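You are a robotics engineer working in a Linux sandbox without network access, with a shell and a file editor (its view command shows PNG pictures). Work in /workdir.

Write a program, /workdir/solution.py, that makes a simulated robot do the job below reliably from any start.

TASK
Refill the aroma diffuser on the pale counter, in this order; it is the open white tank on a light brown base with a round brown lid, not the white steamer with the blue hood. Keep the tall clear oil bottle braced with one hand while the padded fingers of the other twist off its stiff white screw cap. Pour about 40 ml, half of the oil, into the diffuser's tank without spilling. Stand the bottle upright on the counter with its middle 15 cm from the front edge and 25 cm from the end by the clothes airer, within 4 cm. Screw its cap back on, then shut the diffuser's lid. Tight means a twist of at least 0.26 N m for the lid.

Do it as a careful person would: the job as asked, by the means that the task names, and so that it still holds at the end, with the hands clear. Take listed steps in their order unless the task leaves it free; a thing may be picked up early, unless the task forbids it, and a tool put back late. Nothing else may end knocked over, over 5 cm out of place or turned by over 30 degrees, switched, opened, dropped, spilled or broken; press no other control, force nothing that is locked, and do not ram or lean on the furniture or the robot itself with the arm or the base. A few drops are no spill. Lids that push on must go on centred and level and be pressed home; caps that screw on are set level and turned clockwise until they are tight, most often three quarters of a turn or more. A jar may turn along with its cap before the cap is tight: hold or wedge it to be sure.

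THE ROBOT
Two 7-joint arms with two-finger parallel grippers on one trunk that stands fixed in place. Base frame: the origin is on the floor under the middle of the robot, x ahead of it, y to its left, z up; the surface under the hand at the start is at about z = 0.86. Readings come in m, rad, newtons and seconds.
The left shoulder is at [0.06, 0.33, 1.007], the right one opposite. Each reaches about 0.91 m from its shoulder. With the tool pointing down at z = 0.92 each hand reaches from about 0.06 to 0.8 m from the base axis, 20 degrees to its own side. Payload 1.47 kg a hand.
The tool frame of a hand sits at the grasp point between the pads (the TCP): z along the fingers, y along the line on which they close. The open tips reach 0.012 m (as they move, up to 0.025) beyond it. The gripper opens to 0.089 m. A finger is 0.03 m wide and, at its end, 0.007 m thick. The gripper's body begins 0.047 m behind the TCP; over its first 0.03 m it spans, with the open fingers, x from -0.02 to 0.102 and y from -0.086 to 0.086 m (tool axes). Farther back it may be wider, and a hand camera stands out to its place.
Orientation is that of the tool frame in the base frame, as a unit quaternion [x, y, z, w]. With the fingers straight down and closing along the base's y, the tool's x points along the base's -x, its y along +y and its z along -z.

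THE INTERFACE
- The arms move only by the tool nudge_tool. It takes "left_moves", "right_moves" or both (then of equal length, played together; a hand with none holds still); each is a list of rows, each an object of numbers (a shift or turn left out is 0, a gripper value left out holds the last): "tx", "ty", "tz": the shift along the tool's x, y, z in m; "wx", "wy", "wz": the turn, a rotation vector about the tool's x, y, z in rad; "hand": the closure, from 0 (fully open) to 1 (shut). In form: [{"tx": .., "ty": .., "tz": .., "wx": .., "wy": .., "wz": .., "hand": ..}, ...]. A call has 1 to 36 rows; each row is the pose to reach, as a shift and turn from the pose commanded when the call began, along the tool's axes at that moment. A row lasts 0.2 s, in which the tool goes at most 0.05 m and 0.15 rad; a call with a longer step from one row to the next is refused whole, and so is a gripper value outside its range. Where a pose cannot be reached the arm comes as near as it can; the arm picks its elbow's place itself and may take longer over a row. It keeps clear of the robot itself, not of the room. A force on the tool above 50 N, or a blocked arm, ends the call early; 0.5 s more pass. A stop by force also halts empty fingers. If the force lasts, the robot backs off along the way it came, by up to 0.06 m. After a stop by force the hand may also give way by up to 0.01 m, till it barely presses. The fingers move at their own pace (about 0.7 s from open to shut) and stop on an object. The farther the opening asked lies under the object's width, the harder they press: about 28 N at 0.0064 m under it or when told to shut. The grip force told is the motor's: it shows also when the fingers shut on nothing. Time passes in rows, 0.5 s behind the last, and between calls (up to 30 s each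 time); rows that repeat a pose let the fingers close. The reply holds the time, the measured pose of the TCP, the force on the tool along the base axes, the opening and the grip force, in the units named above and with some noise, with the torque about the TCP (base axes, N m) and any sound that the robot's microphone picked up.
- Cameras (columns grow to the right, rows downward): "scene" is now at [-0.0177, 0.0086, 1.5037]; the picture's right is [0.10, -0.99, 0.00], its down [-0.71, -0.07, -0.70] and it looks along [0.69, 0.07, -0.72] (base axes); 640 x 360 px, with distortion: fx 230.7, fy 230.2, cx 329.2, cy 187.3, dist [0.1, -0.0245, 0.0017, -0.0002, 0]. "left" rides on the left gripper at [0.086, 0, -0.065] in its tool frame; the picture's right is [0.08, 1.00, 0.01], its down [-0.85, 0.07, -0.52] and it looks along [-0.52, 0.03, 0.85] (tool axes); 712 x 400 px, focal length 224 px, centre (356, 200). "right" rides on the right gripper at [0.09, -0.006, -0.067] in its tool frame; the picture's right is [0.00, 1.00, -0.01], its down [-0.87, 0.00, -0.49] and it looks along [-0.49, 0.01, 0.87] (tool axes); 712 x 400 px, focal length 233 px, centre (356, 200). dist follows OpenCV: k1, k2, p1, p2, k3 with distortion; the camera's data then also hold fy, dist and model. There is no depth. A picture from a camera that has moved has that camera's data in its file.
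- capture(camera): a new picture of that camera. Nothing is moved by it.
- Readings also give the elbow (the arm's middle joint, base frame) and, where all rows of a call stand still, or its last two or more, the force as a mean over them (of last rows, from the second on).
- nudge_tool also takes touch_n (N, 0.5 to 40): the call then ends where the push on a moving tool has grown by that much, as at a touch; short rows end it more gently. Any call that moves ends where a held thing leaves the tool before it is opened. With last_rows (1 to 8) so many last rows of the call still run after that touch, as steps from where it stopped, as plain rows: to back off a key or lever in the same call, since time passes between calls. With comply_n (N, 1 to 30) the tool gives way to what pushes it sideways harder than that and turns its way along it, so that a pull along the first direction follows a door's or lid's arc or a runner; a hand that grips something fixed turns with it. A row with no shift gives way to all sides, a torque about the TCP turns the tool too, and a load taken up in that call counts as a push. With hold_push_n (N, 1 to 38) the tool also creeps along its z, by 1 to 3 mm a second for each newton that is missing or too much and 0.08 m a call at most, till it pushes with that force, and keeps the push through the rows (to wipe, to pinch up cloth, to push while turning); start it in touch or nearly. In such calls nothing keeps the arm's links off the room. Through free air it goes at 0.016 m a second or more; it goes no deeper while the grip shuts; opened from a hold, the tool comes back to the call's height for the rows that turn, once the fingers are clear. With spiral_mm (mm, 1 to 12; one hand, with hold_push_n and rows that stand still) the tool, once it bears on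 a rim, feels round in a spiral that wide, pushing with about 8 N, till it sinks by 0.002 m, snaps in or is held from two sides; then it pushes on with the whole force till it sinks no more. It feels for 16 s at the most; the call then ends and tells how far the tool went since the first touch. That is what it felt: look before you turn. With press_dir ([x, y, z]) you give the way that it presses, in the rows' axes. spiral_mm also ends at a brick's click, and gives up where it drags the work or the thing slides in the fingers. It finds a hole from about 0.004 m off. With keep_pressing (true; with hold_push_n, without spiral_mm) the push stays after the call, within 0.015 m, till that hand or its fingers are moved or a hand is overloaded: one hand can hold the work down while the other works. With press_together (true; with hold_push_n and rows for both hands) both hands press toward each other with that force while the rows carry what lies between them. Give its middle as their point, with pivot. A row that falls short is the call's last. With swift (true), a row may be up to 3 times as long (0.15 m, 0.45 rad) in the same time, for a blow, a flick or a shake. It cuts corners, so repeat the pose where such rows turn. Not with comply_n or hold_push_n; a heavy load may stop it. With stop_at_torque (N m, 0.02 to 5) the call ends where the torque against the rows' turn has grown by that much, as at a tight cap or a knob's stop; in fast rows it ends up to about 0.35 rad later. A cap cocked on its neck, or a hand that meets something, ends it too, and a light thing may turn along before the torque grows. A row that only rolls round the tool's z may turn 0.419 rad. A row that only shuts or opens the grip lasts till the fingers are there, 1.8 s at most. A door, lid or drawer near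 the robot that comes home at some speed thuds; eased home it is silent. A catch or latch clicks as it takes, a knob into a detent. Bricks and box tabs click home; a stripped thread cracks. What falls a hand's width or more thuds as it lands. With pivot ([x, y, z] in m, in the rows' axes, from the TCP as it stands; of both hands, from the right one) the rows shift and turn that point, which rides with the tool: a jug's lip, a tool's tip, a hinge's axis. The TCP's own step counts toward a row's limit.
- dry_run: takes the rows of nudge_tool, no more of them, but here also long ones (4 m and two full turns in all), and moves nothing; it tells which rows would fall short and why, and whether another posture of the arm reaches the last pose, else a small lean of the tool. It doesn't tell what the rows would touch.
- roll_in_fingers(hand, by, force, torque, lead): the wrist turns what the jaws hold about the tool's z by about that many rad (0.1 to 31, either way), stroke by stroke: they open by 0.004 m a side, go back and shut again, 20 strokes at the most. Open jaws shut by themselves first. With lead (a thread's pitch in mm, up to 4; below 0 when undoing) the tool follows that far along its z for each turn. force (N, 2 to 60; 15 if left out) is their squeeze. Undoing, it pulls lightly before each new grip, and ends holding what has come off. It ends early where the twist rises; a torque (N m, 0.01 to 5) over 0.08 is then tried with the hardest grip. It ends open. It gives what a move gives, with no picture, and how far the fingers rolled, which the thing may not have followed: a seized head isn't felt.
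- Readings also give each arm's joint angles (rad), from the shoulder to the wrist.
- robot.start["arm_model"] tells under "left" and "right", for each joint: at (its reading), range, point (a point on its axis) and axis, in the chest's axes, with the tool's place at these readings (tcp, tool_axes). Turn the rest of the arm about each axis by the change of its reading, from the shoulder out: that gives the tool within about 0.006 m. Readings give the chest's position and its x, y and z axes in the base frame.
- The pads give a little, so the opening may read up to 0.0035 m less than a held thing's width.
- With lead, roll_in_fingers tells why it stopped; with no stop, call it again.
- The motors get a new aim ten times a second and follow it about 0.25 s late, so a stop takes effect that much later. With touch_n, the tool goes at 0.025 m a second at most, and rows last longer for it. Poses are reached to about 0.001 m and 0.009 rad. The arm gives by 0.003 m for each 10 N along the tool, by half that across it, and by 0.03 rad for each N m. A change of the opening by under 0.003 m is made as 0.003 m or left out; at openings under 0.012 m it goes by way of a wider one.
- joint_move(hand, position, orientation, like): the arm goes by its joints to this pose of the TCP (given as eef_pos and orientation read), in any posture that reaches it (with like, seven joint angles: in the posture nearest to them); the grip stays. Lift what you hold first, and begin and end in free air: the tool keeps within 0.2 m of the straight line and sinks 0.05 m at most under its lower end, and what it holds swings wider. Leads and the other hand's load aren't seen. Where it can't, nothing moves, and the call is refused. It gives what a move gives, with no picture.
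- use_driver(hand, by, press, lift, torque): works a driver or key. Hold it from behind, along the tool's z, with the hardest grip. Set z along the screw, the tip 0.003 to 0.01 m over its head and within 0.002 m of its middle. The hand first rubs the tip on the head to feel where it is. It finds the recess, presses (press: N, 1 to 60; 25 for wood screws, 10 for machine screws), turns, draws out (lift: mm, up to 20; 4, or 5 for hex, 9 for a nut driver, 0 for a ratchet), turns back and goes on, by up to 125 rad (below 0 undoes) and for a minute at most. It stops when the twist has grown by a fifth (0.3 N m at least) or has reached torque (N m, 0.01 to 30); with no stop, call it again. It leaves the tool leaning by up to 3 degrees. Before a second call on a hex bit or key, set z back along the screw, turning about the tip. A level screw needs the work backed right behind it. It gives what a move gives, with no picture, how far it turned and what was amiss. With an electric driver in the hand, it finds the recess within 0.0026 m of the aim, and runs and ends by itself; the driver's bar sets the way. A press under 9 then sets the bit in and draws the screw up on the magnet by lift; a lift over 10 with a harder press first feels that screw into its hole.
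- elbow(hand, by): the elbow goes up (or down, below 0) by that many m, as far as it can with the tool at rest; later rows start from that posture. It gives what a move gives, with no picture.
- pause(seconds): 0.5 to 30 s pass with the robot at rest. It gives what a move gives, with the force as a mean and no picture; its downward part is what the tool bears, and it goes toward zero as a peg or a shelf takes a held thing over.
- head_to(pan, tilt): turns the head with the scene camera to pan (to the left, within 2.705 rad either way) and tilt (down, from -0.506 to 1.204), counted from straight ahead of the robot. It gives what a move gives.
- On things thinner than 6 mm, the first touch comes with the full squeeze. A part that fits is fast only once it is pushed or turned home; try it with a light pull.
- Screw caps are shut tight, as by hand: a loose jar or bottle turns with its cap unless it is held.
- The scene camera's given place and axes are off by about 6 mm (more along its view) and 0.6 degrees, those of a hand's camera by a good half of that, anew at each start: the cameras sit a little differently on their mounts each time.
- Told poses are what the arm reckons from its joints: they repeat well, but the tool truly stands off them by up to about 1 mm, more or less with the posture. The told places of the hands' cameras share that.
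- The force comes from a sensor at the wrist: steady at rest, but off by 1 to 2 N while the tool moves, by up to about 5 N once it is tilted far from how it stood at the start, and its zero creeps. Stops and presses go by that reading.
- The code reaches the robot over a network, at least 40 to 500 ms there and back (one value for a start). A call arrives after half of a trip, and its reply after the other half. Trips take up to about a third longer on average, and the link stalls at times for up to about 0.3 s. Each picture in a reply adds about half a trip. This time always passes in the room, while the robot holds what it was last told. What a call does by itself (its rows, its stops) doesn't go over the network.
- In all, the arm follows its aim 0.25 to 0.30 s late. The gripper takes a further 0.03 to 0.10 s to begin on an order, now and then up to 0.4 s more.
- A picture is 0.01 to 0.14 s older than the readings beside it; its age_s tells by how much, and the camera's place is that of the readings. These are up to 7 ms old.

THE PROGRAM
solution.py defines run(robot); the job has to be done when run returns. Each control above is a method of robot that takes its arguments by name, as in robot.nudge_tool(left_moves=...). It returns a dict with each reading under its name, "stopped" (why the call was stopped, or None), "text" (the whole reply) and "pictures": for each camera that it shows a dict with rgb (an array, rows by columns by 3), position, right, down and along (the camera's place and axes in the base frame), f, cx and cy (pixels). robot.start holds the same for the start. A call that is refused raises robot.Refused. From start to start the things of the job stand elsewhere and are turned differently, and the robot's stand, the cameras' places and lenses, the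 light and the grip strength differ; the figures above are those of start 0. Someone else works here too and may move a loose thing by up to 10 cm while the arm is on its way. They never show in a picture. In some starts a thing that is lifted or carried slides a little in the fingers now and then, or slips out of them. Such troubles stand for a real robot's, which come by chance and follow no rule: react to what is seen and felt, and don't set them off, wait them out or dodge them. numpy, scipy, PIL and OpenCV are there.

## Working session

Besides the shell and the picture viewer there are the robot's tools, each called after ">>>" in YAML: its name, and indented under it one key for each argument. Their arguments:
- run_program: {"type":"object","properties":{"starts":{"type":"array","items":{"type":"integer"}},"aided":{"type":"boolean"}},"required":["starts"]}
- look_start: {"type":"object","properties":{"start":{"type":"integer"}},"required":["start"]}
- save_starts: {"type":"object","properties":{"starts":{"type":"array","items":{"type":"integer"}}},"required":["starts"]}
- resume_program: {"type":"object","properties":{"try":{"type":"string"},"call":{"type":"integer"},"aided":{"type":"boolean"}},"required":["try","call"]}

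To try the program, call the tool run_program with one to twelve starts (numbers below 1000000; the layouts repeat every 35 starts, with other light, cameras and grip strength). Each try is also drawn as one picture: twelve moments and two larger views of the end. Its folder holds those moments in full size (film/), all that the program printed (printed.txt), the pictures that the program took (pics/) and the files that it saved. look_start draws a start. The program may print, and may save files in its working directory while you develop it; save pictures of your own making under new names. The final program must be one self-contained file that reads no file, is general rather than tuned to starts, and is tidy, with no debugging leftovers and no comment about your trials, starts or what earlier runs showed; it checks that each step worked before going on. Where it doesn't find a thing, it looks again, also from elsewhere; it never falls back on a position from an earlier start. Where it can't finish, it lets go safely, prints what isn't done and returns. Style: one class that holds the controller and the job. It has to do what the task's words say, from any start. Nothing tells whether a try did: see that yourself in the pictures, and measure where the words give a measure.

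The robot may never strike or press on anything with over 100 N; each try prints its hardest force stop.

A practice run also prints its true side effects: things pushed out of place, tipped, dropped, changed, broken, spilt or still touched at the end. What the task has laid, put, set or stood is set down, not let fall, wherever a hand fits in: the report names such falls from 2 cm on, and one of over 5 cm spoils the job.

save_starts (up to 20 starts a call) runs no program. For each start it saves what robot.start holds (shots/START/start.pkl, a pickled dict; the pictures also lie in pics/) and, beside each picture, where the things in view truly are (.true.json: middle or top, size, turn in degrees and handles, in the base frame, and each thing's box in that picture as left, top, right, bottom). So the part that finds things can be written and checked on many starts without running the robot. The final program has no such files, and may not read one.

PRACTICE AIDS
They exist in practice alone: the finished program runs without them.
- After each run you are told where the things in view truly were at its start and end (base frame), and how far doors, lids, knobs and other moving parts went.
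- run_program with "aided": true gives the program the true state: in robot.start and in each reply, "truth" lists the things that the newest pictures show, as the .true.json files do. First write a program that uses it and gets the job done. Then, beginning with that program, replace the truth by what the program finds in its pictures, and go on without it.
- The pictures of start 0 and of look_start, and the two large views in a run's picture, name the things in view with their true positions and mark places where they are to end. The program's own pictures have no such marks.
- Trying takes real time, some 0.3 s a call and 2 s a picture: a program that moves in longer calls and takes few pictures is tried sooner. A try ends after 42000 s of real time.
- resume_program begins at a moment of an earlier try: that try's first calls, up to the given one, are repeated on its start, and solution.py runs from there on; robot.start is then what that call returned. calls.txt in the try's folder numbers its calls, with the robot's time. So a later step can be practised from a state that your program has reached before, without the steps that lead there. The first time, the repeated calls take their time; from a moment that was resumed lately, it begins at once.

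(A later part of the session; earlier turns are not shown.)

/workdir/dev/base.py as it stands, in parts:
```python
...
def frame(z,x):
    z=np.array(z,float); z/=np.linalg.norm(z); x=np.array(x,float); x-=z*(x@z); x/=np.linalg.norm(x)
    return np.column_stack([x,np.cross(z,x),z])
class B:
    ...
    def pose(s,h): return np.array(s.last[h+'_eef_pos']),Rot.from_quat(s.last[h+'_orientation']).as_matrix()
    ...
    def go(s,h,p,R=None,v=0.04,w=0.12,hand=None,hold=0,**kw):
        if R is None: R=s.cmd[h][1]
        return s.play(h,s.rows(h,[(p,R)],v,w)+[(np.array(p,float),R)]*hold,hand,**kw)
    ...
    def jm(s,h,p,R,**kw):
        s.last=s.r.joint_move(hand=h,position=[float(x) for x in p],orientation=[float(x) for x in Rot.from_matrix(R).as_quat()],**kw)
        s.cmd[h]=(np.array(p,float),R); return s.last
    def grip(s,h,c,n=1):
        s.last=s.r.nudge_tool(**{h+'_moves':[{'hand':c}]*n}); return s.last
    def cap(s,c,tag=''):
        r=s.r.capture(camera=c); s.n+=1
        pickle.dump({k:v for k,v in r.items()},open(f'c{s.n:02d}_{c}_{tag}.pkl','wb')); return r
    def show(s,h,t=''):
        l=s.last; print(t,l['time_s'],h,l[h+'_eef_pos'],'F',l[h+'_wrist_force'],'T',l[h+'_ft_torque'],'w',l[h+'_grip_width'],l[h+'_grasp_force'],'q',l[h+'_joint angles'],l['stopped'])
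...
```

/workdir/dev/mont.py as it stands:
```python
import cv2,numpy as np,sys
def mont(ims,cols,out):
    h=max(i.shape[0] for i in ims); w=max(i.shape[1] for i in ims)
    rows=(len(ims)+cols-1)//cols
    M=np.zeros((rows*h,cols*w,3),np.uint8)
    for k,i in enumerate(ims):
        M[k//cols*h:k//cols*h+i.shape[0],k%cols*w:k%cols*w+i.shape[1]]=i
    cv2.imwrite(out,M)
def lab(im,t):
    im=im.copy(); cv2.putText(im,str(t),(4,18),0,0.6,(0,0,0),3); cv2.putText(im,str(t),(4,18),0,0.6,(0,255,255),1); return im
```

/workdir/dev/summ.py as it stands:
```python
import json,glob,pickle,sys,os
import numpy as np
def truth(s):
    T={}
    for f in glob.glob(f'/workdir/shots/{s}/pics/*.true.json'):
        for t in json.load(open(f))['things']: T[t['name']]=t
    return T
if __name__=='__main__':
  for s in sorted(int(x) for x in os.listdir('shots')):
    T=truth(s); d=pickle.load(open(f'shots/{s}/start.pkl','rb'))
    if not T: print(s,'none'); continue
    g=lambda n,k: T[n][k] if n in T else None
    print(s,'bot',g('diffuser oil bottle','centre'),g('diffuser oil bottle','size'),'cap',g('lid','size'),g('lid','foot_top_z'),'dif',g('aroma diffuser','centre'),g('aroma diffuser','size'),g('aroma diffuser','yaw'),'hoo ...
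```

View /workdir/view/a.jpg

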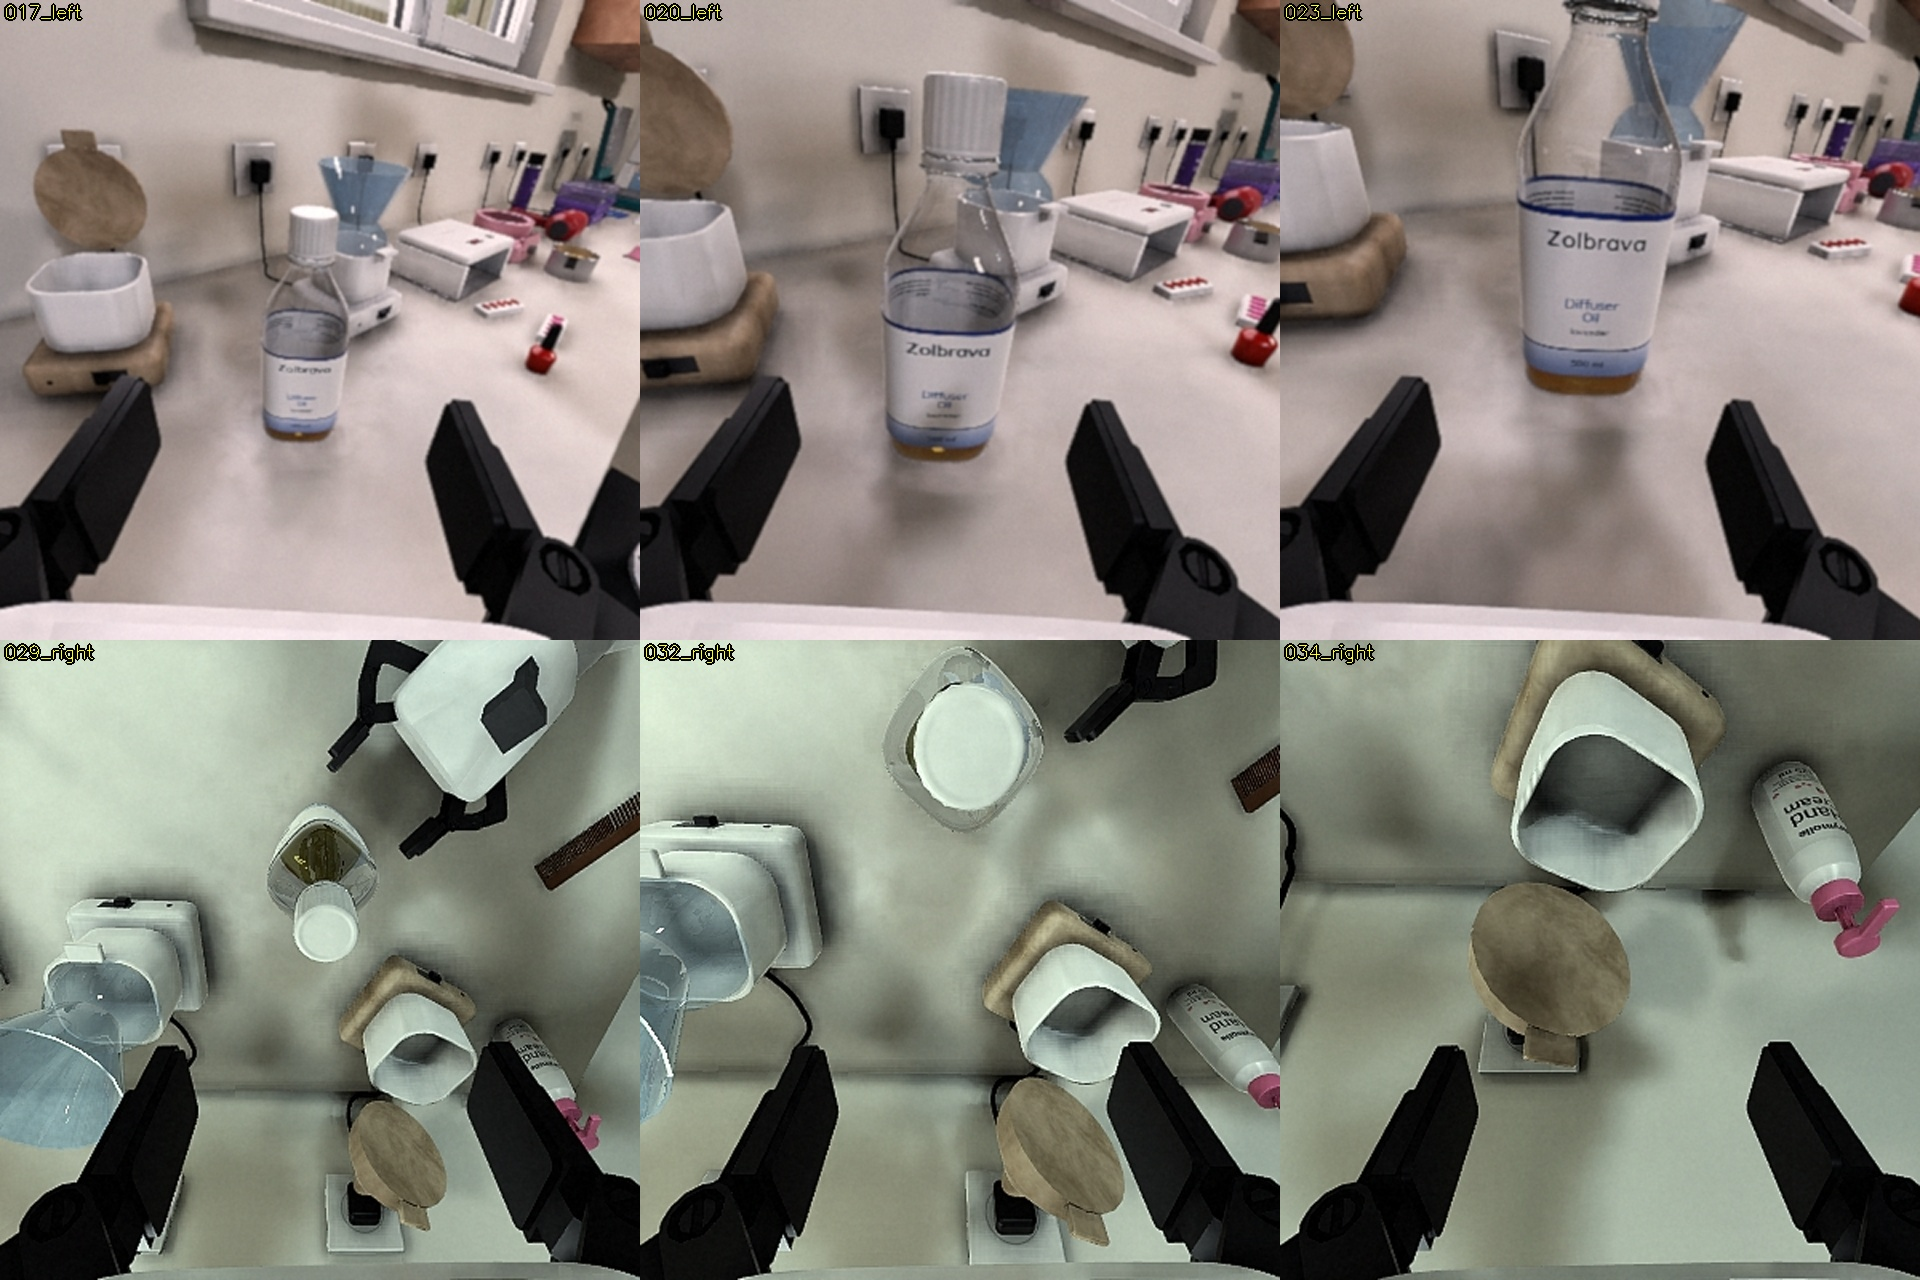

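```bash
cd /workdir; cat > dev/summ2.py <<'E'
from summ import *
for s in range(35):
    T=truth(s)
    if not T: continue
    d=pickle.load(open(f'shots/{s}/start.pkl','rb'))
    c=T['grooming counter']; a=np.radians(c['yaw']); u=np.array([np.cos(a),np.sin(a)]); v=np.array([u[1],-u[0]])
    corner=np.array(c['centre'][:2])+1.4*u-0.31*v
    f=lambda n: ('(%.2f %.2f %4d)'%((np.array(T[n]['centre'][:2])-corner)@v,-(np.array(T[n]['centre'][:2])-corner)@u,T[n]['yaw'])) if n in T else '-'
    h=T['aroma diffuser hood']; dc=np.array(T['aroma diffuser']['centre']); pv=np.array(h['pivot'])-dc
    print(s,'corner',corner.round(2),'bot',f('diffuser oil bottle'),'dif',f('aroma diffuser'),T['aroma diffuser']['tilt'],'hinge az %4d r %.3f z %.3f'%(np.degrees(np.arctan2(pv[1],pv[0])),np.hypot(*pv[:2]),pv[2]),'st',f('face steamer'),'pump',f('hand cream pump bottle'),'comb',f('comb'),'nail',f('nail polish bottle'),np.round(d['left_eef_pos'],2),np.round(d['right_eef_pos'],2),d['pictures']['scene']['f'])
E
python3 dev/summ2.py
```

```text
0 corner [0.21 0.32] bot (0.24 0.42 -132) dif (0.45 0.30 -121) 0 hinge az  -31 r 0.056 z 0.059 st (0.37 0.62  -92) pump - comb (0.21 0.11  132) nail (0.11 0.73  -60) [0.3  0.11 1.27] [ 0.35 -0.18  1.26] 230.7
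1 corner [0.24 0.37] bot (0.26 0.38  111) dif (0.39 0.46  -82) 0 hinge az    7 r 0.056 z 0.058 st - pump - comb - nail (0.11 0.74  -77) [0.29 0.13 1.27] [ 0.3  -0.12  1.26] 256.5
2 corner [0.2 0.4] bot (0.24 0.36  -76) dif (0.45 0.31  -63) 0 hinge az   26 r 0.056 z 0.058 st (0.37 0.62  -83) pump - comb - nail (0.11 0.73 -118) [0.27 0.17 1.3 ] [ 0.38 -0.08  1.21] 290.0
4 corner [0.16 0.4 ] bot (0.27 0.45  128) dif (0.43 0.31  161) 0 hinge az -108 r 0.056 z 0.059 st (0.37 0.62  -86) pump - comb (0.27 0.11  127) nail (0.10 0.75 -144) [0.32 0.22 1.25] [ 0.39 -0.06  1.21] 235.3
5 corner [0.25 0.37] bot (0.26 0.45   76) dif (0.40 0.39  -68) 0 hinge az   21 r 0.056 z 0.059 st - pump - comb - nail (0.10 0.75 -141) [0.31 0.09 1.27] [ 0.35 -0.18  1.25] 247.2
6 corner [0.2  0.34] bot (0.27 0.45   97) dif (0.50 0.32  160) 0 hinge az -109 r 0.056 z 0.059 st (0.37 0.62  -90) pump - comb - nail (0.10 0.75 -126) [0.31 0.09 1.3 ] [ 0.36 -0.14  1.23] 226.4
7 corner [0.27 0.37] bot (0.27 0.46   40) dif (0.47 0.45   29) 0 hinge az  118 r 0.056 z 0.059 st (0.37 0.62  -91) pump - comb (0.29 0.12  131) nail (0.11 0.75 -153) [0.38 0.09 1.2 ] [ 0.36 -0.17  1.23] 267.6
8 corner [0.22 0.32] bot (0.25 0.42   41) dif (0.53 0.33   28) 0 hinge az  117 r 0.056 z 0.059 st - pump - comb - nail - [0.28 0.15 1.3 ] [ 0.37 -0.13  1.25] 258.5
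9 corner [0.2 0.4] bot (0.25 0.45  108) dif (0.51 0.46  171) 5 hinge az -104 r 0.056 z 0.058 st - pump - comb (0.23 0.08  179) nail - [0.36 0.16 1.21] [ 0.3  -0.12  1.3 ] 211.8
10 corner [0.24 0.35] bot (0.24 0.42  126) dif (0.38 0.31 -177) 0 hinge az  -86 r 0.056 z 0.058 st - pump - comb (0.20 0.09  156) nail - [0.35 0.18 1.24] [ 0.3  -0.12  1.3 ] 212.8
11 corner [0.18 0.36] bot (0.27 0.45    8) dif (0.47 0.40   14) 0 hinge az  104 r 0.056 z 0.058 st (0.37 0.62  -88) pump - comb (0.30 0.13  139) nail (0.11 0.75 -136) [0.38 0.1  1.24] [ 0.36 -0.15  1.25] 289.0
12 corner [0.2  0.39] bot (0.26 0.35  138) dif (0.42 0.27  -73) 0 hinge az   16 r 0.056 z 0.058 st - pump - comb (0.21 0.15 -163) nail - [0.33 0.21 1.21] [ 0.31 -0.06  1.27] 272.3
13 corner [0.24 0.32] bot (0.24 0.46   54) dif (0.41 0.31  -88) 0 hinge az    2 r 0.056 z 0.058 st (0.37 0.62  -96) pump - comb (0.19 0.11 -156) nail (0.10 0.75  -67) [0.32 0.05 1.22] [ 0.34 -0.19  1.24] 222.3
14 corner [0.31 0.37] bot (0.26 0.47  -89) dif (0.35 0.30 -138) 0 hinge az  -47 r 0.056 z 0.058 st - pump - comb - nail (0.10 0.73  -89) [0.29 0.14 1.28] [ 0.37 -0.13  1.2 ] 212.8
15 corner [0.25 0.39] bot (0.24 0.45   70) dif (0.40 0.43 -120) 0 hinge az  -28 r 0.056 z 0.058 st (0.37 0.62  -91) pump - comb (0.25 0.10 -154) nail (0.11 0.73  -95) [0.37 0.11 1.2 ] [ 0.35 -0.17  1.22] 236.7
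16 corner [0.21 0.32] bot (0.26 0.36  158) dif (0.45 0.30  -79) 0 hinge az   11 r 0.056 z 0.059 st - pump - comb (0.23 0.11  130) nail - [0.31 0.1  1.26] [ 0.3  -0.13  1.31] 239.8
17 corner [0.26 0.4 ] bot (0.27 0.45   -5) dif (0.43 0.37 -108) 0 hinge az  -17 r 0.056 z 0.059 st - pump - comb - nail (0.11 0.75  -63) [0.3  0.12 1.29] [ 0.36 -0.16  1.24] 240.2
18 corner [0.23 0.38] bot (0.27 0.42  129) dif (0.45 0.40   71) 0 hinge az  161 r 0.056 z 0.059 st (0.36 0.62  -89) pump - comb (0.30 0.10 -178) nail (0.10 0.73 -110) [0.37 0.14 1.21] [ 0.36 -0.16  1.21] 246.0
19 corner [0.26 0.33] bot (0.27 0.40  -73) dif (0.44 0.39 -119) 0 hinge az  -28 r 0.056 z 0.059 st (0.37 0.62  -97) pump - comb (0.27 0.11  150) nail (0.10 0.75  -69) [0.37 0.13 1.21] [ 0.32 -0.23  1.27] 227.0
20 corner [0.28 0.29] bot (0.26 0.37  155) dif (0.43 0.34  164) 0 hinge az -105 r 0.056 z 0.059 st - pump - comb (0.23 0.12  149) nail (0.11 0.75 -173) [0.38 0.1  1.2 ] [ 0.32 -0.22  1.24] 231.0
21 corner [0.26 0.3 ] bot (0.23 0.39 -123) dif (0.47 0.29   54) 0 hinge az  143 r 0.056 z 0.059 st (0.37 0.62  -94) pump - comb (0.31 0.12  -27) nail (0.11 0.75  -84) [0.37 0.13 1.23] [ 0.34 -0.19  1.23] 250.8
22 corner [0.19 0.38] bot (0.25 0.36    0) dif (0.44 0.39  -63) 0 hinge az   27 r 0.056 z 0.058 st - pump - comb (0.26 0.12 -159) nail (0.11 0.73 -142) [0.36 0.16 1.26] [ 0.31 -0.1   1.25] 286.3
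24 corner [0.16 0.35] bot (0.28 0.44   24) dif (0.48 0.37   -8) 0 hinge az   81 r 0.057 z 0.058 st - pump - comb (0.29 0.08  158) nail - [0.34 0.19 1.27] [ 0.31 -0.1   1.27] 301.3
26 corner [0.23 0.29] bot (0.25 0.46  106) dif (0.55 0.34 -177) 0 hinge az  -87 r 0.056 z 0.059 st (0.38 0.62  -93) pump - comb - nail (0.11 0.74 -170) [0.31 0.07 1.28] [ 0.31 -0.24  1.24] 279.5
27 corner [0.26 0.29] bot (0.26 0.46   71) dif (0.45 0.40  -61) 0 hinge az   28 r 0.056 z 0.058 st - pump - comb - nail - [0.39 0.05 1.28] [ 0.25 -0.2   1.31] 217.4
28 corner [0.2  0.28] bot (0.28 0.36    8) dif (0.48 0.29 -159) 0 hinge az  -68 r 0.056 z 0.059 st - pump - comb (0.30 0.13  133) nail - [0.36 0.15 1.23] [ 0.29 -0.14  1.28] 215.4
29 corner [0.23 0.32] bot (0.26 0.40  -19) dif (0.49 0.31   43) 0 hinge az  132 r 0.056 z 0.058 st - pump - comb - nail - [0.31 0.09 1.25] [ 0.34 -0.19  1.27] 273.7
30 corner [0.23 0.3 ] bot (0.25 0.45   74) dif (0.53 0.47   -1) 0 hinge az   88 r 0.056 z 0.058 st (0.37 0.62  -94) pump - comb (0.29 0.11  111) nail (0.09 0.73  -78) [0.31 0.06 1.25] [ 0.3  -0.25  1.25] 289.3
31 corner [0.25 0.38] bot (0.26 0.45   19) dif (0.42 0.42 -122) 0 hinge az  -32 r 0.057 z 0.059 st - pump - comb - nail (0.09 0.75  -59) [0.31 0.09 1.3 ] [ 0.28 -0.16  1.29] 238.6
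32 corner [0.21 0.34] bot (0.26 0.48 -154) dif (0.49 0.34  -43) 0 hinge az   47 r 0.056 z 0.058 st - pump - comb (0.20 0.11 -162) nail (0.10 0.74  -61) [0.31 0.09 1.25] [ 0.35 -0.18  1.25] 307.9
33 corner [0.22 0.34] bot (0.25 0.44 -166) dif (0.41 0.34  129) 1 hinge az -140 r 0.055 z 0.059 st - pump (0.48 0.14  -66) comb (0.22 0.12 -153) nail - [0.37 0.12 1.2 ] [ 0.3  -0.12  1.29] 294.6
34 corner [0.25 0.39] bot (0.24 0.39  -63) dif (0.54 0.32  112) 0 hinge az -158 r 0.056 z 0.058 st (0.37 0.62  -92) pump - comb - nail (0.09 0.75  -81) [0.28 0.15 1.28] [ 0.37 -0.13  1.24] 240.0
```

```bash
cd /workdir; cat > dev/e2.py <<'E'
def brief(r):
    return ' | '.join(l for l in r['text'].split('\n') if not any(l.startswith(k) for k in('chest','head','left_el','right_el')))
def run(robot):
    b=B(robot); T=truth(robot.start)
    bot=np.array(T['diffuser oil bottle']['centre']); dif=np.array(T['aroma diffuser']['centre']); z0=T['diffuser oil bottle']['foot_top_z'][0]
    az=(T['diffuser oil bottle']['yaw']+100)%90-100
    a=np.radians(az); z=np.array([np.cos(a),np.sin(a),0]); R=frame(z,[0,0,1])
    b.go('right',[0.3,-0.3,1.25])
    g=bot.copy(); g[2]=z0+0.085
    b.jm('left',g-z*0.12+[0,0,0.1],R); b.show('left')
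    b.go('left',g-z*0.1); b.cap('left')
    b.go('left',g,v=0.015); b.show('left'); b.cap('left')
    for t in(1,3,10): print(brief(robot.pause(seconds=t)))
    print(brief(b.grip('left',1.0,3))); b.cap('left')
    Rr=frame([0,0,-1],[-1,0,0])
    b.go('right',[bot[0],bot[1],z0+0.28],Rr); T=truth(b.cap('right')); c=np.array(T['lid']['centre']); print(c,T['diffuser oil bottle'])
    b.go('right',[c[0],c[1],z0+0.245],Rr); b.cap('right')
    b.go('right',c+[0,0,0.007],v=0.01); b.cap('right'); b.cap('scene')
    print(brief(b.grip('right',1.0,3))); b.cap('right'); b.cap('left')
    r=robot.roll_in_fingers(hand='right',by=-12,force=60,lead=-3,torque=2.0); print(brief(r)); b.last=r; b.cmd['right']=b.pose('right')
    T=truth(b.cap('right')); print(T['lid'],T['diffuser oil bottle'])
E
cat dev/base.py dev/e2.py > solution.py
```

```text
(no output)
```

>>> run_program:
  starts: [0]
  aided: true

```text
start 0: the program ran to its end; ended at 68 s after 23 calls; force stops 0; side effects: scent oil is still touched; scent oil/cap is still touched; picture: runs/004_start0/film.png
truly, at the start (base frame, m): diffuser oil bottle middle [0.439, -0.106, 0.966], turned -132.0 degrees; aroma diffuser middle [0.652, 0.004, 0.917], turned -121.0 degrees; grooming counter middle [0.472, -1.087, 0.842], turned 88.0 degrees; aroma diffuser hood middle [0.72, -0.037, 1.032], turned to 90.2 degrees (shut 0.0, open 95.0); lid middle [0.439, -0.106, 1.061], turned -132.0 degrees; face steamer hood middle [0.559, -0.31, 1.03], turned to -0.0 degrees (shut 0.0, open 95.0); day cream pump bottle middle [0.679, 0.073, 1.463], turned -107.0 degrees; face toner bottle middle [0.673, 0.152, 1.474], turned -97.0 degrees; face steamer switch middle [0.49, -0.315, 0.886], slid to 0.0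 (shut 0.0, open 0.014); comb middle [0.421, 0.204, 0.862], turned 132.0 degrees; nail polish bottle middle [0.296, -0.41, 0.896], turned -60.0 degrees; face steamer middle [0.56, -0.31, 0.917], turned -92.0 degrees
truly, at the end (base frame, m): diffuser oil bottle middle [0.44, -0.107, 0.967], turned -132.0 degrees; aroma diffuser middle [0.652, 0.004, 0.917], turned -121.0 degrees; grooming counter middle [0.472, -1.087, 0.842], turned 88.0 degrees; aroma diffuser hood middle [0.72, -0.037, 1.032], turned to 90.2 degrees (shut 0.0, open 95.0); lid middle [0.44, -0.108, 1.069], turned -122.0 degrees; aroma diffuser switch middle [0.588, 0.033, 0.886], slid to 0.0 (shut 0.0, open 0.014); face steamer switch middle [0.49, -0.315, 0.886], slid to 0.0 (shut 0.0, open 0.014); face steamer hood middle [0.559, -0.31, 1.03], turned to -0.0 degrees (shut 0.0, open 95.0); face steamer middle [0.56, -0.31, 0.917], turned -92.0 degrees; comb middle [0.421, 0.204, 0.862], turned 132.0 degrees; nail polish bottle middle [0.296, -0.41, 0.896], turned -60.0 degrees; aroma diffuser cord middle [0.789, -0.039, 0.895]; face steamer cord middle [0.741, -0.31, 0.894]; white hand cream pump bottle pump middle [0.69, 0.161, 1.027], slid to -0.0 (shut 0.0, open 0.014); hand cream pump bottle middle [0.696, 0.161, 0.931], turned -84.0 degrees; aroma diffuser plug middle [0.814, -0.059, 1.03], turned -92.0 degrees
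truly, parts that move: aroma diffuser hood turns from 0 (shut) to 95 (open) degrees: 90.2 at the start, 90.2 to 90.2 on the way, 90.2 at the end; face steamer hood turns from 0 (shut) to 95 (open) degrees: -0 at the start, -0 to -0 on the way, -0 at the end; face steamer switch slides from 0 (shut) to 14 (open) mm: 0 at the start, 0 to 0 on the way, 0 at the end; white hand cream pump bottle pump slides from 0 (shut) to 14 (open) mm: -0 at the start, -0 to -0 on the way, -0 at the end; aroma diffuser switch slides from 0 (shut) to 14 (open) mm: 0 at the start, 0 to 0 on the way, 0 at the end
ce: [-0.9, 0.5, 0.2] | left_mean force: [-0.67, 0.18, 0.29] | left_ft_torque: [0.0, 0.01, 0.06] | left_grip_width: 0.0668 | left_grasp_force: 24.6 | left_joint angles: [2.8, -0.524, -1.916, 2.492, -3.044, 1.162, 2.611] | right_eef_pos: [0.2997, -0.2999, 1.2501] | right_orientation: [-0.001, 1.0, 0.0, 0.0] | right_wrist_force: [0.0, 0.0, 0.3] | right_mean force: [0.06, -0.03, 0.22] | right_ft_torque: [0.0, 0.01, 0.0] | right_grip_width: 0.0888 | right_grasp_force: 0.0 | right_joint angles: [1.201, -0.726, -0.449, 1.676, -0.344, 2.112, -2.47] | left joints allow a turn about the tool's z of: [5.76, -0.524]
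[ 0.44  -0.107  1.061] {'name': 'diffuser oil bottle', 'centre': [0.44, -0.107, 0.966], 'size': [0.076, 0.076, 0.213], 'yaw': -132.0, 'tilt': 0, 'foot_top_z': [0.86, 1.073]}
time_s: 34.7 | left_eef_pos: [0.4393, -0.1061, 0.9452] | left_orientation: [0.66, -0.254, 0.66, 0.254] | left_wrist_force: [-0.8, 0.0, 0.0] | left_mean force: [-0.59, 0.09, 0.0] | left_ft_torque: [-0.02, 0.01, 0.06] | left_grip_width: 0.0668 | left_grasp_force: 24.3 | left_joint angles: [2.8, -0.524, -1.916, 2.492, -3.046, 1.164, 2.611] | right_eef_pos: [0.4401, -0.107, 1.0682] | right_orientation: [-0.001, 1.0, 0.0, 0.0] | right_wrist_force: [-0.1, 0.0, 0.3] | right_mean force: [-0.05, 0.09, 0.41] | right_ft_torque: [0.02, 0.01, 0.01] | right_grip_width: 0.0368 | right_grasp_force: 28.2 | right_joint angles: [1.34, -0.183, -0.737, 1.894, -0.124, 1.386, -2.506] | right joints allow a turn about the tool's z of: [5.585, -0.524]
time_s: 68.1 | left_eef_pos: [0.439, -0.1066, 0.9455] | left_orientation: [0.66, -0.254, 0.66, 0.254] | left_wrist_force: [-0.5, -0.1, 0.1] | left_ft_torque: [0.01, 0.0, 0.07] | left_grip_width: 0.0659 | left_grasp_force: 22.8 | left_joint angles: [2.8, -0.524, -1.915, 2.491, -3.042, 1.162, 2.609] | right_eef_pos: [0.439, -0.1075, 1.0765] | right_orientation: [-0.089, 0.996, 0.002, 0.0] | right_wrist_force: [0.0, 0.3, -0.1] | right_ft_torque: [-0.05, -0.01, 0.01] | right_grip_width: 0.0368 | right_grasp_force: 28.0 | right_joint angles: [0.911, -0.143, -0.351, 1.874, -0.047, 1.401, -2.747] | fingers rolled: -6.458 | strokes: 3 | stopped: it has come off its thread and is still held
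{'name': 'lid', 'centre': [0.44, -0.108, 1.069], 'size': [0.038, 0.038, 0.03], 'yaw': -122.0, 'tilt': 0, 'foot_top_z': [1.054, 1.084]} {'name': 'diffuser oil bottle', 'centre': [0.44, -0.107, 0.967], 'size': [0.076, 0.076, 0.213], 'yaw': -132.0, 'tilt': 0, 'foot_top_z': [0.86, 1.073]}
```

```bash
cd /workdir; cat $(ls -d runs/* | tail -1)/printed.txt;  cat $(ls -d runs/* | tail -1)/calls.txt | tr '\n' ';'
```

```text
 7.5 left [0.3498, -0.026, 1.045] F [-0.4, 0.4, 0.0] T [0.0, -0.01, 0.02] w 0.0888 0.0 q [1.822, -0.778, -0.899, 2.848, -2.777, 0.96, 2.314] None
 10.9 left [0.4393, -0.1062, 0.9448] F [-0.9, -0.1, -0.2] T [-0.01, -0.02, 0.12] w 0.0888 0.1 q [2.801, -0.525, -1.918, 2.492, -3.046, 1.164, 2.609] None
time_s: 12.6 | left_eef_pos: [0.4393, -0.1059, 0.9449] | left_orientation: [0.66, -0.254, 0.66, 0.254] | left_wrist_force: [-0.6, 0.2, 0.2] | left_mean force: [-0.55, 0.19, 0.05] | left_ft_torque: [0.02, 0.02, 0.05] | left_grip_width: 0.0888 | left_grasp_force: 0.0 | left_joint angles: [2.8, -0.524, -1.916, 2.492, -3.044, 1.162, 2.611] | right_eef_pos: [0.2997, -0.3, 1.2501] | right_orientation: [-0.001, 1.0, 0.0, 0.0] | right_wrist_force: [0.0, -0.1, 0.1] | right_mean force: [-0.04, -0.04, 0.13] | right_ft_torque: [0.01, 0.0, -0.01] | right_grip_width: 0.0888 | right_grasp_force: 0.1 | right_joint angles: [1.201, -0.726, -0.449, 1.676, -0.344, 2.112, -2.47]
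time_s: 16.2 | left_eef_pos: [0.4393, -0.1059, 0.9449] | left_orientation: [0.66, -0.254, 0.66, 0.254] | left_wrist_force: [-0.5, 0.2, 0.1] | left_mean force: [-0.56, 0.18, 0.05] | left_ft_torque: [0.01, 0.01, 0.04] | left_grip_width: 0.0888 | left_grasp_force: 0.2 | left_joint angles: [2.8, -0.524, -1.916, 2.492, -3.044, 1.162, 2.611] | right_eef_pos: [0.2997, -0.3, 1.2501] | right_orientation: [0.0, 1.0, 0.0, 0.0] | right_wrist_force: [-0.1, -0.1, 0.1] | right_mean force: [-0.05, -0.04, 0.12] | right_ft_torque: [0.01, -0.01, 0.0] | right_grip_width: 0.0888 | right_grasp_force: 0.0 | right_joint angles: [1.201, -0.726, -0.449, 1.676, -0.344, 2.112, -2.47]
time_s: 26.8 | left_eef_pos: [0.4393, -0.1059, 0.9449] | left_orientation: [0.66, -0.254, 0.66, 0.254] | left_wrist_force: [-0.7, 0.1, -0.1] | left_mean force: [-0.6, 0.13, 0.06] | left_ft_torque: [-0.01, -0.02, 0.08] | left_grip_width: 0.0888 | left_grasp_force: 0.1 | left_joint angles: [2.8, -0.524, -1.916, 2.492, -3.044, 1.162, 2.611] | right_eef_pos: [0.2997, -0.3, 1.2501] | right_orientation: [0.0, 1.0, 0.0, 0.0] | right_wrist_force: [0.1, 0.0, 0.1] | right_mean force: [-0.02, -0.05, 0.15] | right_ft_torque: [-0.01, 0.01, 0.0] | right_grip_width: 0.0888 | right_grasp_force: 0.0 | right_joint angles: [1.201, -0.726, -0.449, 1.676, -0.344, 2.112, -2.47]
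time_s: 28.2 | left_eef_pos: [0.4392, -0.106, 0.9452] | left_orientation: [0.66, -0.255, 0.66, 0.254] | left_wrist_force: [-0.9, 0.5, 0.2] | left_mean force: [-0.67, 0.18, 0.29] | left_ft_torque: [0.0, 0.01, 0.06] | left_grip_width: 0.0668 | left_grasp_force: 24.6 | left_joint angles: [2.8, -0.524, -1.916, 2.492, -3.044, 1.162, 2.611] | right_eef_pos: [0.2997, -0.2999, 1.2501] | right_orientation: [-0.001, 1.0, 0.0, 0.0] | right_wrist_force: [0.0, 0.0, 0.3] | right_mean force: [0.06, -0.03, 0.22] | right_ft_torque: [0.0, 0.01, 0.0] | right_grip_width: 0.0888 | right_grasp_force: 0.0 | right_joint angles: [1.201, -0.726, -0.449, 1.676, -0.344, 2.112, -2.47] | left joints allow a turn about the tool's z of: [5.76, -0.524]
[ 0.44  -0.107  1.061] {'name': 'diffuser oil bottle', 'centre': [0.44, -0.107, 0.966], 'size': [0.076, 0.076, 0.213], 'yaw': -132.0, 'tilt': 0, 'foot_top_z': [0.86, 1.073]}
time_s: 34.7 | left_eef_pos: [0.4393, -0.1061, 0.9452] | left_orientation: [0.66, -0.254, 0.66, 0.254] | left_wrist_force: [-0.8, 0.0, 0.0] | left_mean force: [-0.59, 0.09, 0.0] | left_ft_torque: [-0.02, 0.01, 0.06] | left_grip_width: 0.0668 | left_grasp_force: 24.3 | left_joint angles: [2.8, -0.524, -1.916, 2.492, -3.046, 1.164, 2.611] | right_eef_pos: [0.4401, -0.107, 1.0682] | right_orientation: [-0.001, 1.0, 0.0, 0.0] | right_wrist_force: [-0.1, 0.0, 0.3] | right_mean force: [-0.05, 0.09, 0.41] | right_ft_torque: [0.02, 0.01, 0.01] | right_grip_width: 0.0368 | right_grasp_force: 28.2 | right_joint angles: [1.34, -0.183, -0.737, 1.894, -0.124, 1.386, -2.506] | right joints allow a turn about the tool's z of: [5.585, -0.524]
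time_s: 68.1 | left_eef_pos: [0.439, -0.1066, 0.9455] | left_orientation: [0.66, -0.254, 0.66, 0.254] | left_wrist_force: [-0.5, -0.1, 0.1] | left_ft_torque: [0.01, 0.0, 0.07] | left_grip_width: 0.0659 | left_grasp_force: 22.8 | left_joint angles: [2.8, -0.524, -1.915, 2.491, -3.042, 1.162, 2.609] | right_eef_pos: [0.439, -0.1075, 1.0765] | right_orientation: [-0.089, 0.996, 0.002, 0.0] | right_wrist_force: [0.0, 0.3, -0.1] | right_ft_torque: [-0.05, -0.01, 0.01] | right_grip_width: 0.0368 | right_grasp_force: 28.0 | right_joint angles: [0.911, -0.143, -0.351, 1.874, -0.047, 1.401, -2.747] | fingers rolled: -6.458 | strokes: 3 | stopped: it has come off its thread and is still held
{'name': 'lid', 'centre': [0.44, -0.108, 1.069], 'size': [0.038, 0.038, 0.03], 'yaw': -122.0, 'tilt': 0, 'foot_top_z': [1.054, 1.084]} {'name': 'diffuser oil bottle', 'centre': [0.44, -0.107, 0.967], 'size': [0.076, 0.076, 0.213], 'yaw': -132.0, 'tilt': 0, 'foot_top_z': [0.86, 1.073]}
1 1.4 s nudge_tool;2 7.5 s joint_move;3 8.8 s nudge_tool;4 8.9 s capture;5 10.9 s nudge_tool;6 11.0 s capture;7 12.6 s pause;8 16.2 s pause;9 26.8 s pause;10 28.2 s nudge_tool;11 28.2 s capture;12 30.4 s nudge_tool;13 30.5 s capture;14 31.4 s nudge_tool;15 31.4 s capture;16 32.9 s nudge_tool;17 32.9 s capture;18 33.0 s capture;19 34.7 s nudge_tool;20 34.8 s capture;21 34.9 s capture;22 68.1 s roll_in_fingers;23 68.2 s capture;
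```

```bash
cd /workdir; cat >> dev/mont.py <<'E'
def pics(run,names,cols=3,crop=None,fx=1.0,out='/workdir/view/a.jpg'):
    import glob
    d=glob.glob(f'/workdir/runs/{run}*')[0]+'/pics/'; ims=[]
    for n in names:
        f=glob.glob(d+(('%03d'%n) if isinstance(n,int) else n)+'*.png')[0]; im=cv2.imread(f)
        if crop: im=im[crop[1]:crop[3],crop[0]:crop[2]]
        ims.append(lab(cv2.resize(im,None,fx=fx,fy=fx,interpolation=cv2.INTER_CUBIC),f.split('/')[-1][:-4]))
    mont(ims,cols,out)
E
python3 -c "
import sys; sys.path.insert(0,'dev')
from mont import *
pics('004',[6,11,15,20,21,23],cols=2)
"
```

```text
Traceback (most recent call last):
  File "<string>", line 4, in <module>
    pics('004',[6,11,15,20,21,23],cols=2)
    ~~~~^^^^^^^^^^^^^^^^^^^^^^^^^^^^^^^^^
  File "/workdir/dev/mont.py", line 15, in pics
    f=glob.glob(d+(('%03d'%n) if isinstance(n,int) else n)+'*.png')[0]; im=cv2.imread(f)
      ~~~~~~~~~~~~~~~~~~~~~~~~~~~~~~~~~~~~~~~~~~~~~~~~~~~~~~~~~~~~~^^^
IndexError: list index out of range
```

View /workdir/view/a.jpg

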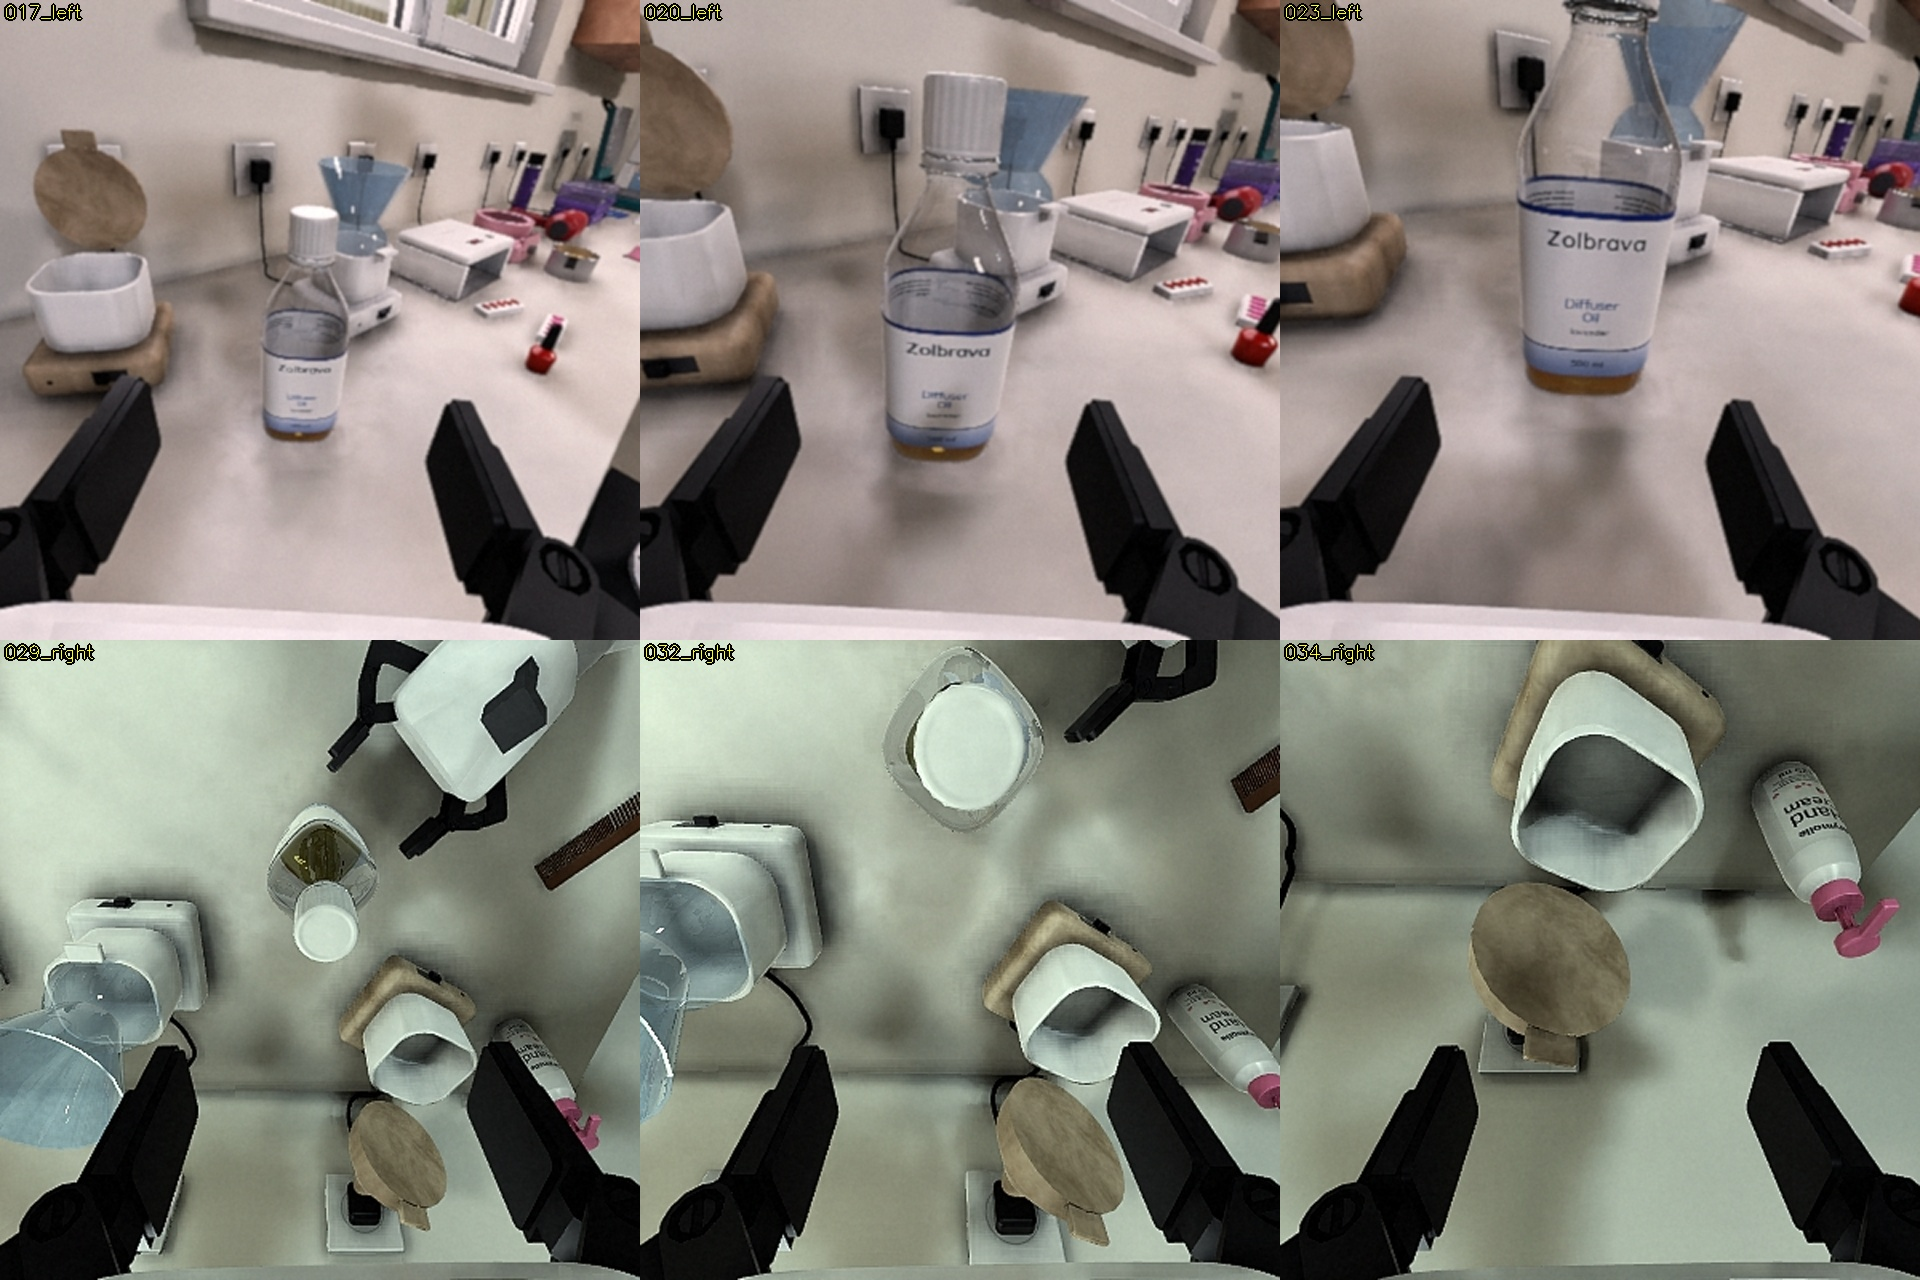

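```bash
cd /workdir; ls runs/004*/pics/*.png | xargs -n1 basename | tr '\n' ' '; cat >> dev/mont.py <<'E'
def load(run,n):
    import glob,pickle
    d=sorted(glob.glob(f'/workdir/runs/{run}*'))[0]; f=glob.glob(d+'/c%02d_*.pkl'%n)[0]
    r=pickle.load(open(f,'rb')); r['pic']=list(r['pictures'].values())[0]; r['name']=f.split('/')[-1][:-4]; return r
def caps(run,ns,cols=3,crop=None,fx=1.0,out='/workdir/view/a.jpg'):
    ims=[]
    for n in ns:
        r=load(run,n); im=r['pic']['rgb'][:,:,::-1]
        if crop: im=im[crop[1]:crop[3],crop[0]:crop[2]]
        ims.append(lab(cv2.resize(im,None,fx=fx,fy=fx,interpolation=cv2.INTER_CUBIC),r['name']))
    mont(ims,cols,out)
E
rm view/a.jpg; python3 -c "
import sys; sys.path.insert(0,'dev')
from mont import *
caps('004',[2,3,5,8,9,10],cols=2)
"
```

```text
000_left.png 000_right.png 000_scene.png 005_left.png 007_left.png 014_left.png 016_right.png 018_right.png 021_right.png 022_scene.png 024_right.png 025_left.png 028_right.png 
```

View /workdir/view/a.jpg

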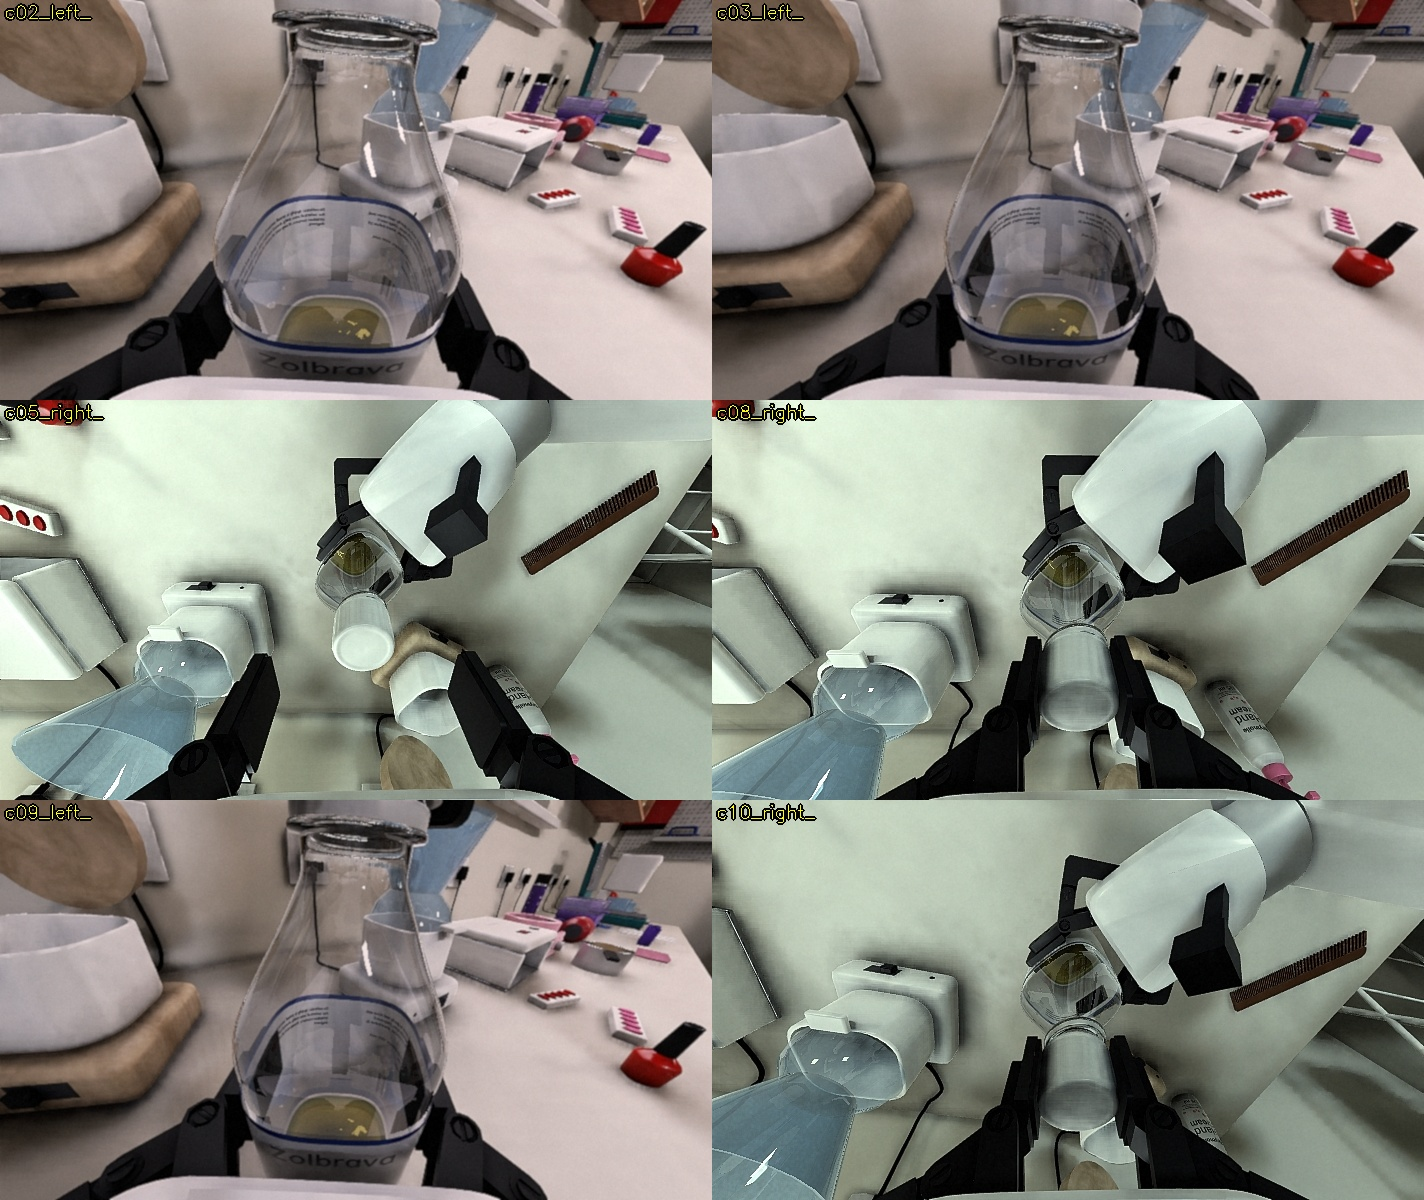

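```bash
cd /workdir; cat >> dev/base.py <<'E'
def brief(r):
    return ' | '.join(l for l in r['text'].split('\n') if not any(l.startswith(k) for k in('chest','head','left_el','right_el')))
def uv(deg): return np.array([np.cos(np.radians(deg)),np.sin(np.radians(deg)),0])
UP=np.array([0,0,1.])
def rot(ax,deg): return Rot.from_rotvec(np.array(ax,float)/np.linalg.norm(ax)*np.radians(deg)).as_matrix()
E
cat > dev/e3.py <<'E'
def run(robot):
    b=B(robot); z0=0.86; dif=np.array([0.652,0.004,0.975])
    def W(t,s=2):
        r=robot.pause(seconds=s); b.last=r; print(t,r['time_s'],r['left_mean force'],r['left_ft_torque'],r['left_grip_width'],r['right_mean force'],[l for l in r['text'].split('\n') if not l.startswith(('left','right','time','chest','head'))])
    b.go('right',b.cmd['right'][0]+[0,0,0.05],v=0.01); b.cap('right'); b.cap('left')
    b.go('right',[0.35,-0.3,1.2]); b.cap('right')
    W('down')
    p,R=b.cmd['left']; b.go('left',p+[0,0,0.06],v=0.01); W('lifted'); W('lifted'); b.cap('left')
    a=-50; R0=frame(uv(a),UP); d=uv(a+90); ax=np.cross(UP,d)
    def pose(th,back=0.0,up=0.0):
        R=rot(ax,th)@R0; m=dif+[0,0,0.05+up]-d*(0.01+back); return m-R[:,0]*0.128,R
    p,_=pose(90,0.04,0.03); b.go('left',p,R0); W('up'); W('up')
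    # watcher
    Rw=frame([0.6,0.6,-0.5],[0,0,1])
    for th in(20,40,60,70,80):
        b.go('left',p,rot(ax,th)@R0); W(th); b.cap('left',th)
        if th==60: p,_=pose(80,0,0.04)
    for th in list(range(84,116,2)):
        b.go('left',*pose(th),v=0.01); W(th,1); b.cap('left',th); W(th,1); W(th,1)
        if th%4==0: b.cap('scene',th)
    b.show('left')
    b.go('left',*pose(84)); W(84)
    p,_=pose(90,0.04,0.03); b.go('left',p,rot(ax,60)@R0); b.go('left',p,R0); W('up'); b.cap('left'); b.cap('scene')
E
cat dev/base.py dev/e3.py > solution.py
```

```text
(no output)
```

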